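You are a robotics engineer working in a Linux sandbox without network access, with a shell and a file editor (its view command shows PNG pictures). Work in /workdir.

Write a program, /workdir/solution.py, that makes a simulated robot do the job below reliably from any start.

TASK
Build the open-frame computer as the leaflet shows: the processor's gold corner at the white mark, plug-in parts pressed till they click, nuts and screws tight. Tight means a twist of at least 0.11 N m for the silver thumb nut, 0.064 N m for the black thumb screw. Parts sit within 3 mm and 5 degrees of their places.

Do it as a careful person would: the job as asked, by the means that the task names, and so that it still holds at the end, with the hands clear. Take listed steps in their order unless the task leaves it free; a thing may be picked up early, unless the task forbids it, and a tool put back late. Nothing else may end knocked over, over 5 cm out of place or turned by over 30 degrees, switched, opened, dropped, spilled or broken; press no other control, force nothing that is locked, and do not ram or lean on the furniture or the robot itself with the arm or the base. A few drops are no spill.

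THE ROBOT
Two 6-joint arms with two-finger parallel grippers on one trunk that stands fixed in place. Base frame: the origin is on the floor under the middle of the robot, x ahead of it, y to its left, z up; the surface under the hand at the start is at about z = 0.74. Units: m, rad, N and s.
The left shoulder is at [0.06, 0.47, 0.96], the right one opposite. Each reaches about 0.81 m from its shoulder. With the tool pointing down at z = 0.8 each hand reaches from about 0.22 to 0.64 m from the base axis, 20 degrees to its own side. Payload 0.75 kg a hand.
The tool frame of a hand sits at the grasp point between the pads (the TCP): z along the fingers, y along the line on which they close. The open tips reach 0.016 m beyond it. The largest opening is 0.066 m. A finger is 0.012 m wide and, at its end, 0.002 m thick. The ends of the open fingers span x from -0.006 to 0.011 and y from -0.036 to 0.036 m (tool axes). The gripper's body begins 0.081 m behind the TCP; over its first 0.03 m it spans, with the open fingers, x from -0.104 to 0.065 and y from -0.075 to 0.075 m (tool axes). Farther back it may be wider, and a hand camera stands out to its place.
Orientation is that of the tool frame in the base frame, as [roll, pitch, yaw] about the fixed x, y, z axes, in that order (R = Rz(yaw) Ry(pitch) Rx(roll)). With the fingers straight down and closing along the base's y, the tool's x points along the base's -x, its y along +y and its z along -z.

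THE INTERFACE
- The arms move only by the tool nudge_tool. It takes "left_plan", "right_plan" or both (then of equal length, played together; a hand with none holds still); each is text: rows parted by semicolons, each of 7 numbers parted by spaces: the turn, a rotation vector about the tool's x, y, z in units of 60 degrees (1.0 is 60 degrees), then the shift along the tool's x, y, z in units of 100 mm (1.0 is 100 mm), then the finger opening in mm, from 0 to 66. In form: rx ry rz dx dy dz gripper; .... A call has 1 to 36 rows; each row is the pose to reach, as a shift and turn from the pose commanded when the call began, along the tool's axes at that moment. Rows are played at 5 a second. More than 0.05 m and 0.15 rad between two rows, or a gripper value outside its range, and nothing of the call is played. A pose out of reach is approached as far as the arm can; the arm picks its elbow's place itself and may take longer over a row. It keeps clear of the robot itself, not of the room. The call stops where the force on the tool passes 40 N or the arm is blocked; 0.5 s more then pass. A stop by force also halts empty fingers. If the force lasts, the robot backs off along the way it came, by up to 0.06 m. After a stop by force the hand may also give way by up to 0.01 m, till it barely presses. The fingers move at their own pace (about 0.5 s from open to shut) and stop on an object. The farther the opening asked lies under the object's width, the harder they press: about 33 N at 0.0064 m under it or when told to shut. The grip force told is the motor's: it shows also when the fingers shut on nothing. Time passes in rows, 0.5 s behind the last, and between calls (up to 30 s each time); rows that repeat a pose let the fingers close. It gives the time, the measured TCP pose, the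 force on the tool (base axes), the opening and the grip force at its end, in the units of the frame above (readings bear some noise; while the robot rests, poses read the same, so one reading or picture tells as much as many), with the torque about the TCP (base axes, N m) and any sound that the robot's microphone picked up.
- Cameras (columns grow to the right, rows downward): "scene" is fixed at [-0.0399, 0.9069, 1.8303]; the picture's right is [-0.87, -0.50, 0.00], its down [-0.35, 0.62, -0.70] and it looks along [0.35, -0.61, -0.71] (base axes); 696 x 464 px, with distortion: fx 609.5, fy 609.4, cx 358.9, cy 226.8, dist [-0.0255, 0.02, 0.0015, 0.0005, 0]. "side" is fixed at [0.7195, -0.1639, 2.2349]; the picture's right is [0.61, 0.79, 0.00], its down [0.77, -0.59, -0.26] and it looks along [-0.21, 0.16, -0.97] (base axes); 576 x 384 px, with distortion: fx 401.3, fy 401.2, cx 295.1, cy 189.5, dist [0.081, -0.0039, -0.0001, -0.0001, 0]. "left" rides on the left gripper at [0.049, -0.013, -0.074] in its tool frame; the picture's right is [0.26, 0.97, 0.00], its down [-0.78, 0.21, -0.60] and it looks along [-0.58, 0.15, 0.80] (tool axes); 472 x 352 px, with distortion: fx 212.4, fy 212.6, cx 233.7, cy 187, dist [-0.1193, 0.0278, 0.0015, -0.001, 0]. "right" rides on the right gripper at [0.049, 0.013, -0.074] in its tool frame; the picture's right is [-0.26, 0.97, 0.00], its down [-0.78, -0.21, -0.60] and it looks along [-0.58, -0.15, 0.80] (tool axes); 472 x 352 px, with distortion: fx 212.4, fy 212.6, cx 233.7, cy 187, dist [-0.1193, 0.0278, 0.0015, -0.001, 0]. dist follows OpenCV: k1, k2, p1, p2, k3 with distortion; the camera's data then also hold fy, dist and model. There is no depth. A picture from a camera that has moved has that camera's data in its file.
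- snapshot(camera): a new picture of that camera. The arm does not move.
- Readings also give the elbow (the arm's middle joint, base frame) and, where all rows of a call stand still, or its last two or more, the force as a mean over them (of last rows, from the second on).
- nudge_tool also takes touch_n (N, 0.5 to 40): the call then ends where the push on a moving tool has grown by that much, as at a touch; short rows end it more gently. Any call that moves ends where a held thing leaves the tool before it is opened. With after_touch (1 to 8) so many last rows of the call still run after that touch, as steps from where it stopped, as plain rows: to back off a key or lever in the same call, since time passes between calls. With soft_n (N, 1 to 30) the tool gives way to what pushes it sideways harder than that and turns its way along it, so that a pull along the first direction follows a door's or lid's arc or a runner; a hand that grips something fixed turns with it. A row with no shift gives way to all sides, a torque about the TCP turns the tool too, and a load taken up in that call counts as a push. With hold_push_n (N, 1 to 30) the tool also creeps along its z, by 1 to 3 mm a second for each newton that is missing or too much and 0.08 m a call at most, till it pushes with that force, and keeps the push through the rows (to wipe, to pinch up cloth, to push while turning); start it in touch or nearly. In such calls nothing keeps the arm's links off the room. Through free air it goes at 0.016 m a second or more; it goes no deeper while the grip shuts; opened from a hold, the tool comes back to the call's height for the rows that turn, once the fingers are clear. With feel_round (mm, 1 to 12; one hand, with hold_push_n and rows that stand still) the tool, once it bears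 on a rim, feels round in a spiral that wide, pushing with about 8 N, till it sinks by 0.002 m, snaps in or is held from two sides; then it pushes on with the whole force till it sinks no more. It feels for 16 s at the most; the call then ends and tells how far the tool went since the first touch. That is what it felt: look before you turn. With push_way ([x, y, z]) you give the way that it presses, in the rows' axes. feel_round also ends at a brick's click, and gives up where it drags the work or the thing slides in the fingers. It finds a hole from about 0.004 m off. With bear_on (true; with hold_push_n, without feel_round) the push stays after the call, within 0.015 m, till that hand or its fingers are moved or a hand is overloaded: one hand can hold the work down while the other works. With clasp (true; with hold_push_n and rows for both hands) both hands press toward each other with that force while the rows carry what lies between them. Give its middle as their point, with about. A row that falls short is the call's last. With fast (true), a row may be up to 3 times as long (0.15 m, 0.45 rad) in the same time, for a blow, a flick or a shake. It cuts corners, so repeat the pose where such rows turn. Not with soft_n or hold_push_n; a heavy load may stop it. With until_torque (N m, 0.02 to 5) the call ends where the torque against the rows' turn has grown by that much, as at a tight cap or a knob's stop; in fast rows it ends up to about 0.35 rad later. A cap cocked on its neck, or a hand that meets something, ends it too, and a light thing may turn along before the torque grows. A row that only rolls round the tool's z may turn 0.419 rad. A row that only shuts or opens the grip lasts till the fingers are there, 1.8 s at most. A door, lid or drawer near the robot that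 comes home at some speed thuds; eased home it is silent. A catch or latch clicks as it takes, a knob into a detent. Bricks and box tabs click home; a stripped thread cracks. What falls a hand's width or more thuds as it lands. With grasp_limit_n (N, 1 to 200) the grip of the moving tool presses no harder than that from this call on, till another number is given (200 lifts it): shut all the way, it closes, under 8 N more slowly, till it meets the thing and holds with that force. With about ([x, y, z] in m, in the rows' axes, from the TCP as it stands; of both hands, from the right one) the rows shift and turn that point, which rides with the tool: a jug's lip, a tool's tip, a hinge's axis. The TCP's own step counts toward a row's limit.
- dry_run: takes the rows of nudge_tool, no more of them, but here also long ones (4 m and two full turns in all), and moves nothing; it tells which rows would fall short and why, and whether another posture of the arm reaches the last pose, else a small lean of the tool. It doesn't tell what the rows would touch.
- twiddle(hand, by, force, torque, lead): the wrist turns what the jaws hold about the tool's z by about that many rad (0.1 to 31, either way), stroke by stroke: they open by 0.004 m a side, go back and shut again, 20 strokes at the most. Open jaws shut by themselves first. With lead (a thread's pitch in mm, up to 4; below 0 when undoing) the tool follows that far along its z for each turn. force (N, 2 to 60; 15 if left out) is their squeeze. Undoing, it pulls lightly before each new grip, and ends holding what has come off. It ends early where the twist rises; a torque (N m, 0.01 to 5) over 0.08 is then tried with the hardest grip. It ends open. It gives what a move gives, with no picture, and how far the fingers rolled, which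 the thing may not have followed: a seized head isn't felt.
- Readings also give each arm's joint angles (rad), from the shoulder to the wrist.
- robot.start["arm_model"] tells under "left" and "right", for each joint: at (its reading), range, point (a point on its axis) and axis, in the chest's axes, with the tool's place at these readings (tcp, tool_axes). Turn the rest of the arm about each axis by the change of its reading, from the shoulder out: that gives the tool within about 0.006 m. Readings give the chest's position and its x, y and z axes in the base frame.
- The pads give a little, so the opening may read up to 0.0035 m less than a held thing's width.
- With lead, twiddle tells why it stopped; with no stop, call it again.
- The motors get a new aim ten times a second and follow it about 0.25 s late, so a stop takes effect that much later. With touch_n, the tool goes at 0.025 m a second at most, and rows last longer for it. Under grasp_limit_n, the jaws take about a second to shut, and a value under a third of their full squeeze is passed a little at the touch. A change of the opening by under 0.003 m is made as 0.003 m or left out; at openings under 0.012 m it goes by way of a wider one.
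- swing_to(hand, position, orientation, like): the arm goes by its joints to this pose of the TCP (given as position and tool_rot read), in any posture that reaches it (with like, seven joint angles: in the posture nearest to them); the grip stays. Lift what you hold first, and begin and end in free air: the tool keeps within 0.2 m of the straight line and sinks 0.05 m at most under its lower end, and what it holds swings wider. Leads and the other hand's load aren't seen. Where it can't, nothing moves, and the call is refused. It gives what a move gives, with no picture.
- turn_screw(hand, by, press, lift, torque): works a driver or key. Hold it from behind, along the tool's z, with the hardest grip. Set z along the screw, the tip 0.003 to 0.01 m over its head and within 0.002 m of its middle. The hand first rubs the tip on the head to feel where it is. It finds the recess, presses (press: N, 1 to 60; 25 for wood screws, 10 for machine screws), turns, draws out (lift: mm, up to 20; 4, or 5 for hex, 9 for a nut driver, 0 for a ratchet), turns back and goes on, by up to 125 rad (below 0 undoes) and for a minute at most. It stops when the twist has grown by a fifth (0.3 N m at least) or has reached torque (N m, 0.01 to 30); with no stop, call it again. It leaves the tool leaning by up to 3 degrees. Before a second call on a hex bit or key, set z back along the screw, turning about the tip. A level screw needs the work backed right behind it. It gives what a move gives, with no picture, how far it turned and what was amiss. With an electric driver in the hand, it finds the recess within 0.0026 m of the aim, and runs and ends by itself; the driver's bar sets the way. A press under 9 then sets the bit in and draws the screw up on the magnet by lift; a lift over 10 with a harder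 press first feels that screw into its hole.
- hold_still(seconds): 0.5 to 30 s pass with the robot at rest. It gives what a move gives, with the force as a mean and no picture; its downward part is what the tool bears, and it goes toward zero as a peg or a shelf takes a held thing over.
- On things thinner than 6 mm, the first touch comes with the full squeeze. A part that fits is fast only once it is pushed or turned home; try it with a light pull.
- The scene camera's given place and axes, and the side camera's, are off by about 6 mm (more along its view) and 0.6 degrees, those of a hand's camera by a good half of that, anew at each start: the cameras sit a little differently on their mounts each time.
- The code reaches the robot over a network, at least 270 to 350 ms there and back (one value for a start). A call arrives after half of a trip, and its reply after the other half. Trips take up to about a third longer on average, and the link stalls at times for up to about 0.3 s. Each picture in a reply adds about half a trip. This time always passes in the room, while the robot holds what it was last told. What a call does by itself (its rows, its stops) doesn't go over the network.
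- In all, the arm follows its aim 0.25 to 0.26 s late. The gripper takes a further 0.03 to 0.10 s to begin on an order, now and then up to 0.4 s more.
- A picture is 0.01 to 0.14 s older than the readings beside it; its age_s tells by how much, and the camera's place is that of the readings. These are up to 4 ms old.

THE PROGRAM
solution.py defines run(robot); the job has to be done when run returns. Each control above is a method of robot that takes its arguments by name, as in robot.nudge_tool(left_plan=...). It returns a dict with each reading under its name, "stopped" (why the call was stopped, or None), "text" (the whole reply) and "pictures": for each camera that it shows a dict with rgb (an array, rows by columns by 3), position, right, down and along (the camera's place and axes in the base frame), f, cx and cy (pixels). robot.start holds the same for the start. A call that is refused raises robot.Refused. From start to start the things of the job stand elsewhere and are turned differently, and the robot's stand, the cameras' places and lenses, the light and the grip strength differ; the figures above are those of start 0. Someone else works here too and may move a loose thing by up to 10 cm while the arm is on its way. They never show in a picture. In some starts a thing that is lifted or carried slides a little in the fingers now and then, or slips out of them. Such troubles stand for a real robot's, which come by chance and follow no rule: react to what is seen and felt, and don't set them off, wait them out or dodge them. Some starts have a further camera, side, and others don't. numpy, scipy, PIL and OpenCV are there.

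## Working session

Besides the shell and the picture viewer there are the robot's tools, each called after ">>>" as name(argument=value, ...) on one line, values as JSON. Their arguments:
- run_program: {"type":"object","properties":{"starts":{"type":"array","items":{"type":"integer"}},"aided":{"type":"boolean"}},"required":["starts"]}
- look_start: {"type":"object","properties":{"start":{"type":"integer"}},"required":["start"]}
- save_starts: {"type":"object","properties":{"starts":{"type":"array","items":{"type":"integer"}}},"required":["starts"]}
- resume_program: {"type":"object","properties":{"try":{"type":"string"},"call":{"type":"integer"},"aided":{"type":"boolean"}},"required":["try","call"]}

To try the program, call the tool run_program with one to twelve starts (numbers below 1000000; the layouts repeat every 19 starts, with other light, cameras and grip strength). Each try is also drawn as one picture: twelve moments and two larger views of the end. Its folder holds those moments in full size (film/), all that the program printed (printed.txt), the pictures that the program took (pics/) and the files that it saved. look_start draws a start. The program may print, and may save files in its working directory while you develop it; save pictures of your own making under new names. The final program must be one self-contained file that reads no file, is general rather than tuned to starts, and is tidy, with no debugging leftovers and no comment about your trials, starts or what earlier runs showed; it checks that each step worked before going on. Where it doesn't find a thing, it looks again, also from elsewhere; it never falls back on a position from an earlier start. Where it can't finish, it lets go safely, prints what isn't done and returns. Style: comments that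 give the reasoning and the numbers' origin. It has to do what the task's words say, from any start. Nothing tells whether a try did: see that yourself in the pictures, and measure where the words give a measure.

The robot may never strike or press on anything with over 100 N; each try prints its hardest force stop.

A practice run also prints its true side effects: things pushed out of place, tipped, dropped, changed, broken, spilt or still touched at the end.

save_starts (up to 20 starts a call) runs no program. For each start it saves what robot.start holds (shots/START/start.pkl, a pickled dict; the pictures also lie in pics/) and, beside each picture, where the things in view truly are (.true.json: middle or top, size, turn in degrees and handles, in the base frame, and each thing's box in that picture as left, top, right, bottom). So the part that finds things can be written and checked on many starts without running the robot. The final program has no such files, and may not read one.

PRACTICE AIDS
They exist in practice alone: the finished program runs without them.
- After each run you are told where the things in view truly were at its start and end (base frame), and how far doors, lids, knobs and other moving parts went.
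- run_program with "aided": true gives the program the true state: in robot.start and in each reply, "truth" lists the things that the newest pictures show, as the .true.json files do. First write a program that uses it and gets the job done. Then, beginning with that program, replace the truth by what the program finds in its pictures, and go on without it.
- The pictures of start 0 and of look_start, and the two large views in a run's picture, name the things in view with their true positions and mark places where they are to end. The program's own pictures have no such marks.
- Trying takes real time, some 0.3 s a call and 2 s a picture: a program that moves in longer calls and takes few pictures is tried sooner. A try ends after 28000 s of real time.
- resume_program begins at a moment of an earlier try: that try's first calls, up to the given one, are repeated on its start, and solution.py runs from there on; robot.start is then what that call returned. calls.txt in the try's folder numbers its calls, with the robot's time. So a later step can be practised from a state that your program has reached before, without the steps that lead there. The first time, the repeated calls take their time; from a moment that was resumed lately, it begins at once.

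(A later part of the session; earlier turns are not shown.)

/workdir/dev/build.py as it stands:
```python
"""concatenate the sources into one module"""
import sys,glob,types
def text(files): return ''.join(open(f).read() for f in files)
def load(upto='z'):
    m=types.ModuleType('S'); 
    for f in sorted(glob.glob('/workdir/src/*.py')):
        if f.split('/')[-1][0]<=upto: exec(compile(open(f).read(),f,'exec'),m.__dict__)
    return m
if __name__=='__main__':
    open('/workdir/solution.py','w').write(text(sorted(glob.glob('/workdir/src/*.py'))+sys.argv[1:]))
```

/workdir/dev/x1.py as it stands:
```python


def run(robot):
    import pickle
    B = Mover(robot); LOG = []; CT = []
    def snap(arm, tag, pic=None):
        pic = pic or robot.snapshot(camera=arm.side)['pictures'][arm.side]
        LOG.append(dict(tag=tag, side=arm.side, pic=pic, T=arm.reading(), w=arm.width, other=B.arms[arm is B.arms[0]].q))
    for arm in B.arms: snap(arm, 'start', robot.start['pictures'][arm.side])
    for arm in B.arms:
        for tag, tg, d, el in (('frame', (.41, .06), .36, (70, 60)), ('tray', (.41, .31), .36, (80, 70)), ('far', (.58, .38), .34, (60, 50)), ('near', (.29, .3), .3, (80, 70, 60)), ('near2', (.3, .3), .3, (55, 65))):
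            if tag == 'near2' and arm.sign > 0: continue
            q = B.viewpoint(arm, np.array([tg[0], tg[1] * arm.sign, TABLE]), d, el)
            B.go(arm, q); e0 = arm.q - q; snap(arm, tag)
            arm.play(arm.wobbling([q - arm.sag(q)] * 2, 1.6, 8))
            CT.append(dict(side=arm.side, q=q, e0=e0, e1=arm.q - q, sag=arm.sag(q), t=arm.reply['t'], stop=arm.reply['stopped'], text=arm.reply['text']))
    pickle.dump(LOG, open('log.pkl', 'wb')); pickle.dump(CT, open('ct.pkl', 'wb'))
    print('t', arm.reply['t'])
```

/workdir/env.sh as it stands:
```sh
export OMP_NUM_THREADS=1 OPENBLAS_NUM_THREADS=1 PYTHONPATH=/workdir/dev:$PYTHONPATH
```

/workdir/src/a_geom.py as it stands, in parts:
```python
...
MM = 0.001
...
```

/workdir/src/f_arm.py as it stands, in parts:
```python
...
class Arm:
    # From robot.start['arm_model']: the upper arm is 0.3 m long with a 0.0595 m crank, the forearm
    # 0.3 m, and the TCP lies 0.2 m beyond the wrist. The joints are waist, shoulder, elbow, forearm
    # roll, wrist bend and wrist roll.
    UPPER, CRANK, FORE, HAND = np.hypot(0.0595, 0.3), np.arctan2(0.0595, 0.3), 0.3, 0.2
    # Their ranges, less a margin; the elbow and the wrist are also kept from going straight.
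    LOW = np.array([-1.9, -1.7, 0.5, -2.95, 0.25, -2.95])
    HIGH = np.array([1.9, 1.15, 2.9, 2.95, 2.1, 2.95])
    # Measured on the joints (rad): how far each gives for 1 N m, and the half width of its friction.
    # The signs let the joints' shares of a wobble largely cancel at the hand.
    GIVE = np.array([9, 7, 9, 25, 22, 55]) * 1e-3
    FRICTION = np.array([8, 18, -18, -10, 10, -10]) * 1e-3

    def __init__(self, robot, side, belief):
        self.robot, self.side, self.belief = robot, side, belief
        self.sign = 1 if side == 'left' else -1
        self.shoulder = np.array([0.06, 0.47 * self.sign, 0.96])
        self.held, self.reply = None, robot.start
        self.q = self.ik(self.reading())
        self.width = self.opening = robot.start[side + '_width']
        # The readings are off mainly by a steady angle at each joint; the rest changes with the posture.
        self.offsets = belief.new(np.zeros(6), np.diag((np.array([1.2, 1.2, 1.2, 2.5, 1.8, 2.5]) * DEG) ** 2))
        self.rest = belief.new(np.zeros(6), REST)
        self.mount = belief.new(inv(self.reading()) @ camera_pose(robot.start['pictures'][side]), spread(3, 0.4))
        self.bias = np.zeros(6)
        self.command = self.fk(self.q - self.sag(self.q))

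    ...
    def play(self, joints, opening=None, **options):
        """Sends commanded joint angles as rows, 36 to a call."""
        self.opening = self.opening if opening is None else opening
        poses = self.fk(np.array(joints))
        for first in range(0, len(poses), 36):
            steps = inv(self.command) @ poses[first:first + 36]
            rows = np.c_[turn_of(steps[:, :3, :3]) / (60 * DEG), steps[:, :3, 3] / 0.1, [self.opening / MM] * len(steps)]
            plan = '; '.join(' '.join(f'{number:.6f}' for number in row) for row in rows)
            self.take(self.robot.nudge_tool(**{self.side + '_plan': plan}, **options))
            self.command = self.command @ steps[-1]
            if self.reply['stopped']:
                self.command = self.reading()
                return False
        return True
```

>>> run_program(starts=[0,1,2,3,4,5,6,7,8,9])

```text
start 0: the program ran to its end; ended at 50 s after 27 calls; force stops 0; side effects: none; picture: runs/010_start0/film.png
truly, at the start (base frame, m): processor middle [0.284, 0.387, 0.756], turned -90.0 degrees; red socket frame middle [0.362, -0.255, 0.757], turned -90.0 degrees; cooler fan middle [0.409, 0.383, 0.792], turned -90.0 degrees; silver thumb nut middle [0.289, -0.178, 0.749], turned -22.0 degrees; silver thumb nut middle [0.303, -0.228, 0.753], turned 112.0 degrees; gold heat shield middle [0.344, 0.387, 0.752], turned -90.0 degrees; memory module middle [0.349, 0.292, 0.765], turned -90.0 degrees; memory module middle [0.35, 0.244, 0.765], turned -90.0 degrees; tower cooler middle [0.71, 0.345, 0.776], turned 101.0 degrees; sound card middle [0.439, -0.328, 0.8], turned -90.0 degrees; graphics card middle [0.606, -0.264, 0.762], turned -96.0 degrees; black thumb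 screw middle [0.263, -0.358, 0.753], turned 54.0 degrees; black thumb screw middle [0.312, -0.406, 0.753], turned 115.0 degrees; purple system disk middle [0.499, 0.258, 0.796], turned -90.0 degrees; open computer frame middle [0.407, 0.01, 0.801], turned -90.0 degrees; card holder middle [0.412, -0.3, 0.761], turned -90.0 degrees
truly, at the end (base frame, m): processor middle [0.284, 0.387, 0.756], turned -90.0 degrees; red socket frame middle [0.362, -0.255, 0.757], turned -90.0 degrees; cooler fan middle [0.409, 0.383, 0.792], turned -90.0 degrees; silver thumb nut middle [0.289, -0.178, 0.749], turned -22.0 degrees; silver thumb nut middle [0.303, -0.228, 0.753], turned 112.0 degrees; gold heat shield middle [0.344, 0.387, 0.752], turned -90.0 degrees; memory module middle [0.349, 0.292, 0.765], turned -90.0 degrees; memory module middle [0.35, 0.244, 0.765], turned -90.0 degrees; tower cooler middle [0.71, 0.345, 0.776], turned 101.0 degrees; sound card middle [0.439, -0.328, 0.8], turned -90.0 degrees; graphics card middle [0.606, -0.264, 0.762], turned -96.0 degrees; black thumb screw middle [0.263, -0.358, 0.753], turned 54.0 degrees; black thumb screw middle [0.312, -0.406, 0.753], turned 115.0 degrees; purple system disk middle [0.499, 0.258, 0.796], turned -90.0 degrees; memory holder middle [0.399, 0.332, 0.754], turned -90.0 degrees; card holder middle [0.412, -0.3, 0.761], turned -90.0 degrees
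t 50.3

start 1: the program ran to its end; ended at 51 s after 27 calls; force stops 0; side effects: none; picture: runs/010_start1/film.png
truly, at the start (base frame, m): processor middle [0.3, 0.277, 0.756], turned -88.0 degrees; red socket frame middle [0.372, -0.366, 0.757], turned -95.0 degrees; cooler fan middle [0.425, 0.277, 0.792], turned -88.0 degrees; silver thumb nut middle [0.32, -0.307, 0.753], turned 43.0 degrees; silver thumb nut middle [0.273, -0.358, 0.753], turned -89.0 degrees; gold heat shield middle [0.36, 0.279, 0.752], turned -88.0 degrees; memory module middle [0.368, 0.184, 0.765], turned -88.0 degrees; memory module middle [0.37, 0.137, 0.765], turned -88.0 degrees; tower cooler middle [0.601, 0.292, 0.776], turned 79.0 degrees; sound card middle [0.443, -0.445, 0.8], turned -95.0 degrees; graphics card middle [0.508, -0.294, 0.778], turned 173.0 degrees; black thumb screw middle [0.301, -0.435, 0.759], turned -95.0 degrees; black thumb screw middle [0.27, -0.479, 0.753], turned 62.0 degrees; purple system disk middle [0.52, 0.155, 0.796], turned -88.0 degrees; open computer frame middle [0.407, -0.09, 0.801], turned -90.0 degrees; memory holder middle [0.417, 0.226, 0.754], turned -88.0 degrees
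truly, at the end (base frame, m): processor middle [0.3, 0.277, 0.756], turned -88.0 degrees; red socket frame middle [0.372, -0.366, 0.757], turned -95.0 degrees; cooler fan middle [0.425, 0.277, 0.792], turned -88.0 degrees; silver thumb nut middle [0.32, -0.307, 0.753], turned 43.0 degrees; silver thumb nut middle [0.273, -0.358, 0.753], turned -89.0 degrees; gold heat shield middle [0.36, 0.279, 0.752], turned -88.0 degrees; memory module middle [0.368, 0.184, 0.765], turned -88.0 degrees; memory module middle [0.37, 0.137, 0.765], turned -88.0 degrees; tower cooler middle [0.601, 0.292, 0.776], turned 79.0 degrees; sound card middle [0.443, -0.445, 0.8], turned -95.0 degrees; graphics card middle [0.508, -0.294, 0.778], turned 173.0 degrees; black thumb screw middle [0.301, -0.435, 0.759], turned -95.0 degrees; black thumb screw middle [0.27, -0.479, 0.753], turned 62.0 degrees; purple system disk middle [0.52, 0.155, 0.796], turned -88.0 degrees; card holder middle [0.418, -0.415, 0.761], turned -95.0 degrees; memory holder middle [0.417, 0.226, 0.754], turned -88.0 degrees
t 50.8

start 2: the program ran to its end; ended at 52 s after 27 calls; force stops 0; side effects: none; picture: runs/010_start2/film.png
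truly, at the start (base frame, m): processor middle [0.297, 0.325, 0.756], turned -90.0 degrees; red socket frame middle [0.362, -0.305, 0.757], turned -90.0 degrees; cooler fan middle [0.593, 0.296, 0.786], turned -94.0 degrees; silver thumb nut middle [0.286, -0.243, 0.753], turned -34.0 degrees; silver thumb nut middle [0.292, -0.315, 0.753], turned -90.0 degrees; gold heat shield middle [0.357, 0.325, 0.752], turned -90.0 degrees; memory module middle [0.362, 0.23, 0.765], turned -90.0 degrees; memory module middle [0.362, 0.182, 0.765], turned -90.0 degrees; tower cooler middle [0.512, 0.32, 0.807], turned -90.0 degrees; sound card middle [0.439, -0.378, 0.8], turned -90.0 degrees; graphics card middle [0.57, -0.351, 0.764], turned 171.0 degrees; black thumb screw middle [0.271, -0.373, 0.753], turned -146.0 degrees; black thumb screw middle [0.255, -0.415, 0.747], turned -68.0 degrees; purple system disk middle [0.512, 0.195, 0.796], turned -90.0 degrees; card holder middle [0.412, -0.35, 0.761], turned -90.0 degrees; open computer frame middle [0.407, -0.04, 0.801], turned -90.0 degrees
truly, at the end (base frame, m): processor middle [0.297, 0.325, 0.756], turned -90.0 degrees; red socket frame middle [0.362, -0.305, 0.757], turned -90.0 degrees; cooler fan middle [0.593, 0.296, 0.786], turned -94.0 degrees; silver thumb nut middle [0.286, -0.243, 0.753], turned -34.0 degrees; silver thumb nut middle [0.292, -0.315, 0.753], turned -90.0 degrees; gold heat shield middle [0.357, 0.325, 0.752], turned -90.0 degrees; memory module middle [0.362, 0.23, 0.765], turned -90.0 degrees; memory module middle [0.362, 0.182, 0.765], turned -90.0 degrees; tower cooler middle [0.512, 0.32, 0.807], turned -90.0 degrees; sound card middle [0.439, -0.378, 0.8], turned -90.0 degrees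; graphics card middle [0.57, -0.351, 0.764], turned 171.0 degrees; black thumb screw middle [0.271, -0.373, 0.753], turned -146.0 degrees; black thumb screw middle [0.255, -0.415, 0.747], turned -68.0 degrees; purple system disk middle [0.512, 0.195, 0.796], turned -90.0 degrees; memory holder middle [0.412, 0.27, 0.754], turned -90.0 degrees; card holder middle [0.412, -0.35, 0.761], turned -90.0 degrees
t 52.1

start 3: the program crashed; ended at 1 s after 1 calls; force stops 0; side effects: none; picture: runs/010_start3/film.png
truly, at the start (base frame, m): processor middle [0.297, 0.425, 0.756], turned -90.0 degrees; red socket frame middle [0.362, -0.205, 0.757], turned -90.0 degrees; cooler fan middle [0.422, 0.42, 0.792], turned -90.0 degrees; silver thumb nut middle [0.271, -0.159, 0.753], turned -69.0 degrees; silver thumb nut middle [0.299, -0.207, 0.753], turned 61.0 degrees; gold heat shield middle [0.357, 0.425, 0.752], turned -90.0 degrees; memory module middle [0.362, 0.33, 0.765], turned -90.0 degrees; memory module middle [0.362, 0.282, 0.765], turned -90.0 degrees; tower cooler middle [0.563, 0.471, 0.778], turned -27.0 degrees; sound card middle [0.439, -0.278, 0.8], turned -90.0 degrees; graphics card middle [0.592, -0.281, 0.763], turned 112.0 degrees; black thumb screw middle [0.31, -0.247, 0.753], turned -43.0 degrees; black thumb screw middle [0.297, -0.332, 0.759], turned -90.0 degrees; purple system disk middle [0.512, 0.295, 0.796], turned -90.0 degrees; card holder middle [0.412, -0.25, 0.761], turned -90.0 degrees; open computer frame middle [0.407, 0.06, 0.801], turned -90.0 degrees
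truly, at the end (base frame, m): processor middle [0.297, 0.425, 0.756], turned -90.0 degrees; red socket frame middle [0.362, -0.205, 0.757], turned -90.0 degrees; cooler fan middle [0.422, 0.42, 0.792], turned -90.0 degrees; silver thumb nut middle [0.271, -0.159, 0.753], turned -69.0 degrees; silver thumb nut middle [0.299, -0.207, 0.753], turned 61.0 degrees; gold heat shield middle [0.357, 0.425, 0.752], turned -90.0 degrees; memory module middle [0.362, 0.33, 0.765], turned -90.0 degrees; memory module middle [0.362, 0.282, 0.765], turned -90.0 degrees; tower cooler middle [0.563, 0.471, 0.778], turned -27.0 degrees; sound card middle [0.439, -0.278, 0.8], turned -90.0 degrees; graphics card middle [0.592, -0.281, 0.763], turned 112.0 degrees; black thumb screw middle [0.31, -0.247, 0.753], turned -43.0 degrees; black thumb screw middle [0.297, -0.332, 0.759], turned -90.0 degrees; purple system disk middle [0.512, 0.295, 0.796], turned -90.0 degrees; card holder middle [0.412, -0.25, 0.761], turned -90.0 degrees; open computer frame middle [0.407, 0.06, 0.801], turned -90.0 degrees
Traceback (most recent call last):
  File "solution.py", line 1265, in run
    B.go(arm, q); e0 = arm.q - q; snap(arm, tag)
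    ~~~~^^^^^^^^
  File "solution.py", line 1211, in go
    if not self.follow(arm, path, speeds, opening):
           ~~~~~~~~~~~^^^^^^^^^^^^^^^^^^^^^^^^^^^^
  File "solution.py", line 1205, in follow
    return arm.play(rows, opening)
           ~~~~~~~~^^^^^^^^^^^^^^^
  File "solution.py", line 993, in play
    self.take(self.robot.nudge_tool(**{self.side + '_plan': plan}, **options))
              ~~~~~~~~~~~~~~~~~~~~~^^^^^^^^^^^^^^^^^^^^^^^^^^^^^^^^^^^^^^^^^^
Refused: 66.1 is not a number from 0 to 66

start 4: the program ran to its end; ended at 50 s after 27 calls; force stops 0; side effects: none; picture: runs/010_start4/film.png
truly, at the start (base frame, m): processor middle [0.297, 0.375, 0.756], turned -90.0 degrees; red socket frame middle [0.362, -0.255, 0.757], turned -90.0 degrees; cooler fan middle [0.422, 0.37, 0.792], turned -90.0 degrees; silver thumb nut middle [0.267, -0.209, 0.753], turned -107.0 degrees; silver thumb nut middle [0.253, -0.286, 0.748], turned -5.0 degrees; gold heat shield middle [0.357, 0.375, 0.752], turned -90.0 degrees; memory module middle [0.362, 0.28, 0.765], turned -90.0 degrees; memory module middle [0.362, 0.232, 0.765], turned -90.0 degrees; tower cooler middle [0.554, 0.398, 0.781], turned -105.0 degrees; sound card middle [0.439, -0.328, 0.8], turned -90.0 degrees; graphics card middle [0.594, -0.293, 0.763], turned -134.0 degrees; black thumb screw middle [0.222, -0.322, 0.747], turned 136.0 degrees; black thumb screw middle [0.248, -0.4, 0.747], turned 149.0 degrees; purple system disk middle [0.512, 0.245, 0.796], turned -90.0 degrees; open computer frame middle [0.407, 0.01, 0.801], turned -90.0 degrees; card holder middle [0.412, -0.3, 0.761], turned -90.0 degrees
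truly, at the end (base frame, m): processor middle [0.297, 0.375, 0.756], turned -90.0 degrees; red socket frame middle [0.362, -0.255, 0.757], turned -90.0 degrees; cooler fan middle [0.422, 0.37, 0.792], turned -90.0 degrees; silver thumb nut middle [0.267, -0.209, 0.753], turned -107.0 degrees; silver thumb nut middle [0.253, -0.286, 0.748], turned -5.0 degrees; gold heat shield middle [0.357, 0.375, 0.752], turned -90.0 degrees; memory module middle [0.362, 0.28, 0.765], turned -90.0 degrees; memory module middle [0.362, 0.232, 0.765], turned -90.0 degrees; tower cooler middle [0.554, 0.398, 0.781], turned -105.0 degrees; sound card middle [0.439, -0.328, 0.8], turned -90.0 degrees; graphics card middle [0.594, -0.293, 0.763], turned -134.0 degrees; black thumb screw middle [0.222, -0.322, 0.747], turned 136.0 degrees; black thumb screw middle [0.248, -0.4, 0.747], turned 149.0 degrees; purple system disk middle [0.512, 0.245, 0.796], turned -90.0 degrees; memory holder middle [0.412, 0.32, 0.754], turned -90.0 degrees; card holder middle [0.412, -0.3, 0.761], turned -90.0 degrees
t 50.3

start 5: the program ran to its end; ended at 52 s after 27 calls; force stops 0; side effects: none; picture: runs/010_start5/film.png
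truly, at the start (base frame, m): processor middle [0.275, 0.284, 0.756], turned -93.0 degrees; red socket frame middle [0.376, -0.359, 0.757], turned -87.0 degrees; cooler fan middle [0.4, 0.273, 0.792], turned -93.0 degrees; silver thumb nut middle [0.281, -0.28, 0.749], turned 4.0 degrees; silver thumb nut middle [0.307, -0.372, 0.753], turned -87.0 degrees; gold heat shield middle [0.335, 0.281, 0.752], turned -93.0 degrees; memory module middle [0.336, 0.186, 0.765], turned -93.0 degrees; memory module middle [0.334, 0.138, 0.765], turned -93.0 degrees; tower cooler middle [0.539, 0.321, 0.781], turned 146.0 degrees; sound card middle [0.457, -0.428, 0.8], turned -87.0 degrees; graphics card middle [0.657, -0.459, 0.758], turned -74.0 degrees; black thumb screw middle [0.253, -0.434, 0.747], turned -90.0 degrees; black thumb screw middle [0.285, -0.479, 0.753], turned -13.0 degrees; purple system disk middle [0.484, 0.144, 0.796], turned -93.0 degrees; open computer frame middle [0.407, -0.09, 0.801], turned -90.0 degrees; memory holder middle [0.388, 0.223, 0.754], turned -93.0 degrees
truly, at the end (base frame, m): processor middle [0.275, 0.284, 0.756], turned -93.0 degrees; red socket frame middle [0.376, -0.359, 0.757], turned -87.0 degrees; cooler fan middle [0.4, 0.273, 0.792], turned -93.0 degrees; silver thumb nut middle [0.281, -0.28, 0.749], turned 4.0 degrees; silver thumb nut middle [0.307, -0.372, 0.753], turned -87.0 degrees; gold heat shield middle [0.335, 0.281, 0.752], turned -93.0 degrees; memory module middle [0.336, 0.186, 0.765], turned -93.0 degrees; memory module middle [0.334, 0.138, 0.765], turned -93.0 degrees; tower cooler middle [0.539, 0.321, 0.781], turned 146.0 degrees; sound card middle [0.457, -0.428, 0.8], turned -87.0 degrees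; graphics card middle [0.657, -0.459, 0.758], turned -74.0 degrees; black thumb screw middle [0.253, -0.434, 0.747], turned -90.0 degrees; black thumb screw middle [0.285, -0.479, 0.753], turned -13.0 degrees; purple system disk middle [0.484, 0.144, 0.796], turned -93.0 degrees; memory holder middle [0.388, 0.223, 0.754], turned -93.0 degrees; open computer frame middle [0.407, -0.09, 0.801], turned -90.0 degrees
t 51.6

start 6: the program ran to its end; ended at 50 s after 27 calls; force stops 0; side effects: none; picture: runs/010_start6/film.png
truly, at the start (base frame, m): processor middle [0.297, 0.375, 0.756], turned -90.0 degrees; red socket frame middle [0.362, -0.255, 0.757], turned -90.0 degrees; cooler fan middle [0.602, 0.378, 0.786], turned -129.0 degrees; silver thumb nut middle [0.27, -0.186, 0.753], turned 32.0 degrees; silver thumb nut middle [0.311, -0.266, 0.753], turned -96.0 degrees; gold heat shield middle [0.357, 0.375, 0.752], turned -90.0 degrees; memory module middle [0.362, 0.28, 0.765], turned -90.0 degrees; memory module middle [0.362, 0.232, 0.765], turned -90.0 degrees; tower cooler middle [0.512, 0.37, 0.807], turned -90.0 degrees; sound card middle [0.439, -0.328, 0.8], turned -90.0 degrees; graphics card middle [0.558, -0.295, 0.765], turned 168.0 degrees; black thumb screw middle [0.305, -0.298, 0.753], turned 13.0 degrees; black thumb screw middle [0.273, -0.342, 0.753], turned 166.0 degrees; purple system disk middle [0.512, 0.245, 0.796], turned -90.0 degrees; open computer frame middle [0.407, 0.01, 0.801], turned -90.0 degrees; card holder middle [0.412, -0.3, 0.761], turned -90.0 degrees
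truly, at the end (base frame, m): processor middle [0.297, 0.375, 0.756], turned -90.0 degrees; red socket frame middle [0.362, -0.255, 0.757], turned -90.0 degrees; cooler fan middle [0.602, 0.378, 0.786], turned -129.0 degrees; silver thumb nut middle [0.27, -0.186, 0.753], turned 32.0 degrees; silver thumb nut middle [0.311, -0.266, 0.753], turned -96.0 degrees; gold heat shield middle [0.357, 0.375, 0.752], turned -90.0 degrees; memory module middle [0.362, 0.28, 0.765], turned -90.0 degrees; memory module middle [0.362, 0.232, 0.765], turned -90.0 degrees; tower cooler middle [0.512, 0.37, 0.807], turned -90.0 degrees; sound card middle [0.439, -0.328, 0.8], turned -90.0 degrees; graphics card middle [0.558, -0.295, 0.765], turned 168.0 degrees; black thumb screw middle [0.305, -0.298, 0.753], turned 13.0 degrees; black thumb screw middle [0.273, -0.342, 0.753], turned 166.0 degrees; purple system disk middle [0.512, 0.245, 0.796], turned -90.0 degrees; memory holder middle [0.412, 0.32, 0.754], turned -90.0 degrees; card holder middle [0.412, -0.3, 0.761], turned -90.0 degrees
t 50.1

start 7: the program ran to its end; ended at 49 s after 27 calls; force stops 0; side effects: none; picture: runs/010_start7/film.png
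truly, at the start (base frame, m): processor middle [0.279, 0.37, 0.756], turned -86.0 degrees; red socket frame middle [0.362, -0.255, 0.757], turned -90.0 degrees; cooler fan middle [0.404, 0.373, 0.792], turned -86.0 degrees; silver thumb nut middle [0.292, -0.215, 0.753], turned -90.0 degrees; silver thumb nut middle [0.251, -0.272, 0.749], turned -92.0 degrees; gold heat shield middle [0.339, 0.374, 0.752], turned -86.0 degrees; memory module middle [0.35, 0.279, 0.765], turned -86.0 degrees; memory module middle [0.353, 0.231, 0.765], turned -86.0 degrees; tower cooler middle [0.58, 0.405, 0.78], turned -147.0 degrees; sound card middle [0.44, -0.328, 0.8], turned -90.0 degrees; graphics card middle [0.563, -0.226, 0.789], turned 43.0 degrees; black thumb screw middle [0.27, -0.312, 0.753], turned 58.0 degrees; black thumb screw middle [0.264, -0.398, 0.753], turned 3.0 degrees; purple system disk middle [0.502, 0.254, 0.796], turned -86.0 degrees; card holder middle [0.412, -0.3, 0.761], turned -90.0 degrees; open computer frame middle [0.407, 0.01, 0.801], turned -90.0 degrees
truly, at the end (base frame, m): processor middle [0.279, 0.37, 0.756], turned -86.0 degrees; red socket frame middle [0.362, -0.255, 0.757], turned -90.0 degrees; cooler fan middle [0.404, 0.373, 0.792], turned -86.0 degrees; silver thumb nut middle [0.292, -0.215, 0.753], turned -90.0 degrees; silver thumb nut middle [0.251, -0.272, 0.749], turned -92.0 degrees; gold heat shield middle [0.339, 0.374, 0.752], turned -86.0 degrees; memory module middle [0.35, 0.279, 0.765], turned -86.0 degrees; memory module middle [0.353, 0.231, 0.765], turned -86.0 degrees; tower cooler middle [0.58, 0.405, 0.78], turned -147.0 degrees; sound card middle [0.44, -0.328, 0.8], turned -90.0 degrees; graphics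 card middle [0.563, -0.226, 0.789], turned 43.0 degrees; black thumb screw middle [0.27, -0.312, 0.753], turned 58.0 degrees; black thumb screw middle [0.264, -0.398, 0.753], turned 3.0 degrees; purple system disk middle [0.502, 0.254, 0.796], turned -86.0 degrees; memory holder middle [0.397, 0.322, 0.754], turned -86.0 degrees; card holder middle [0.412, -0.3, 0.761], turned -90.0 degrees
t 48.8

start 8: the program ran to its end; ended at 53 s after 27 calls; force stops 0; side effects: none; picture: runs/010_start8/film.png
truly, at the start (base frame, m): processor middle [0.297, 0.375, 0.756], turned -90.0 degrees; red socket frame middle [0.362, -0.255, 0.757], turned -90.0 degrees; cooler fan middle [0.597, 0.358, 0.786], turned 72.0 degrees; silver thumb nut middle [0.25, -0.241, 0.749], turned -92.0 degrees; silver thumb nut middle [0.278, -0.295, 0.753], turned -95.0 degrees; gold heat shield middle [0.357, 0.375, 0.752], turned -90.0 degrees; memory module middle [0.362, 0.28, 0.765], turned -90.0 degrees; memory module middle [0.362, 0.232, 0.765], turned -90.0 degrees; tower cooler middle [0.512, 0.37, 0.807], turned -90.0 degrees; sound card middle [0.439, -0.328, 0.8], turned -90.0 degrees; graphics card middle [0.594, -0.317, 0.762], turned -72.0 degrees; black thumb screw middle [0.26, -0.341, 0.753], turned 43.0 degrees; black thumb screw middle [0.262, -0.408, 0.753], turned -50.0 degrees; purple system disk middle [0.512, 0.245, 0.796], turned -90.0 degrees; card holder middle [0.412, -0.3, 0.761], turned -90.0 degrees; open computer frame middle [0.407, 0.01, 0.801], turned -90.0 degrees
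truly, at the end (base frame, m): processor middle [0.297, 0.375, 0.756], turned -90.0 degrees; red socket frame middle [0.362, -0.255, 0.757], turned -90.0 degrees; cooler fan middle [0.597, 0.358, 0.786], turned 72.0 degrees; silver thumb nut middle [0.25, -0.241, 0.749], turned -92.0 degrees; silver thumb nut middle [0.278, -0.295, 0.753], turned -95.0 degrees; gold heat shield middle [0.357, 0.375, 0.752], turned -90.0 degrees; memory module middle [0.362, 0.28, 0.765], turned -90.0 degrees; memory module middle [0.362, 0.232, 0.765], turned -90.0 degrees; tower cooler middle [0.512, 0.37, 0.807], turned -90.0 degrees; sound card middle [0.439, -0.328, 0.8], turned -90.0 degrees; graphics card middle [0.594, -0.317, 0.762], turned -72.0 degrees; black thumb screw middle [0.26, -0.341, 0.753], turned 43.0 degrees; black thumb screw middle [0.262, -0.408, 0.753], turned -50.0 degrees; purple system disk middle [0.512, 0.245, 0.796], turned -90.0 degrees; card holder middle [0.412, -0.3, 0.761], turned -90.0 degrees; memory holder middle [0.412, 0.32, 0.754], turned -90.0 degrees
t 52.7

start 9: the program ran to its end; ended at 52 s after 27 calls; force stops 0; side effects: none; picture: runs/010_start9/film.png
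truly, at the start (base frame, m): processor middle [0.295, 0.385, 0.756], turned -91.0 degrees; red socket frame middle [0.362, -0.255, 0.757], turned -90.0 degrees; cooler fan middle [0.42, 0.377, 0.792], turned -91.0 degrees; silver thumb nut middle [0.243, -0.197, 0.749], turned -87.0 degrees; silver thumb nut middle [0.294, -0.281, 0.753], turned 134.0 degrees; gold heat shield middle [0.355, 0.384, 0.752], turned -91.0 degrees; memory module middle [0.358, 0.289, 0.765], turned -91.0 degrees; memory module middle [0.357, 0.241, 0.765], turned -91.0 degrees; tower cooler middle [0.6, 0.349, 0.78], turned -24.0 degrees; sound card middle [0.439, -0.328, 0.8], turned -90.0 degrees; graphics card middle [0.572, -0.27, 0.764], turned 19.0 degrees; black thumb screw middle [0.269, -0.331, 0.753], turned 61.0 degrees; black thumb screw middle [0.328, -0.4, 0.753], turned 13.0 degrees; purple system disk middle [0.508, 0.251, 0.796], turned -91.0 degrees; open computer frame middle [0.407, 0.01, 0.801], turned -90.0 degrees; card holder middle [0.412, -0.3, 0.761], turned -90.0 degrees
truly, at the end (base frame, m): processor middle [0.295, 0.385, 0.756], turned -91.0 degrees; red socket frame middle [0.362, -0.255, 0.757], turned -90.0 degrees; cooler fan middle [0.42, 0.377, 0.792], turned -91.0 degrees; silver thumb nut middle [0.243, -0.197, 0.749], turned -87.0 degrees; silver thumb nut middle [0.294, -0.281, 0.753], turned 134.0 degrees; gold heat shield middle [0.355, 0.384, 0.752], turned -91.0 degrees; memory module middle [0.358, 0.289, 0.765], turned -91.0 degrees; memory module middle [0.357, 0.241, 0.765], turned -91.0 degrees; tower cooler middle [0.6, 0.349, 0.78], turned -24.0 degrees; sound card middle [0.439, -0.328, 0.8], turned -90.0 degrees; graphics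 card middle [0.572, -0.27, 0.764], turned 19.0 degrees; black thumb screw middle [0.269, -0.331, 0.753], turned 61.0 degrees; black thumb screw middle [0.328, -0.4, 0.753], turned 13.0 degrees; purple system disk middle [0.508, 0.251, 0.796], turned -91.0 degrees; memory holder middle [0.409, 0.328, 0.754], turned -91.0 degrees; card holder middle [0.412, -0.3, 0.761], turned -90.0 degrees
t 52.0
```

```bash
cd /workdir; . ./env.sh; python3 - <<'E'
s=open('src/f_arm.py').read()
s=s.replace("        self.width = self.opening = robot.start[side + '_width']\n","        self.width, self.opening = robot.start[side + '_width'], self.OPEN\n")
s=s.replace("    # Their ranges, less","    OPEN = 66 * MM\n    # Their ranges, less")
s=s.replace("[self.opening / MM] * len(steps)]","[round(self.opening / MM, 2)] * len(steps)]")
open('src/f_arm.py','w').write(s)
E
python3 dev/build.py dev/x1.py
```

```text
(no output)
```

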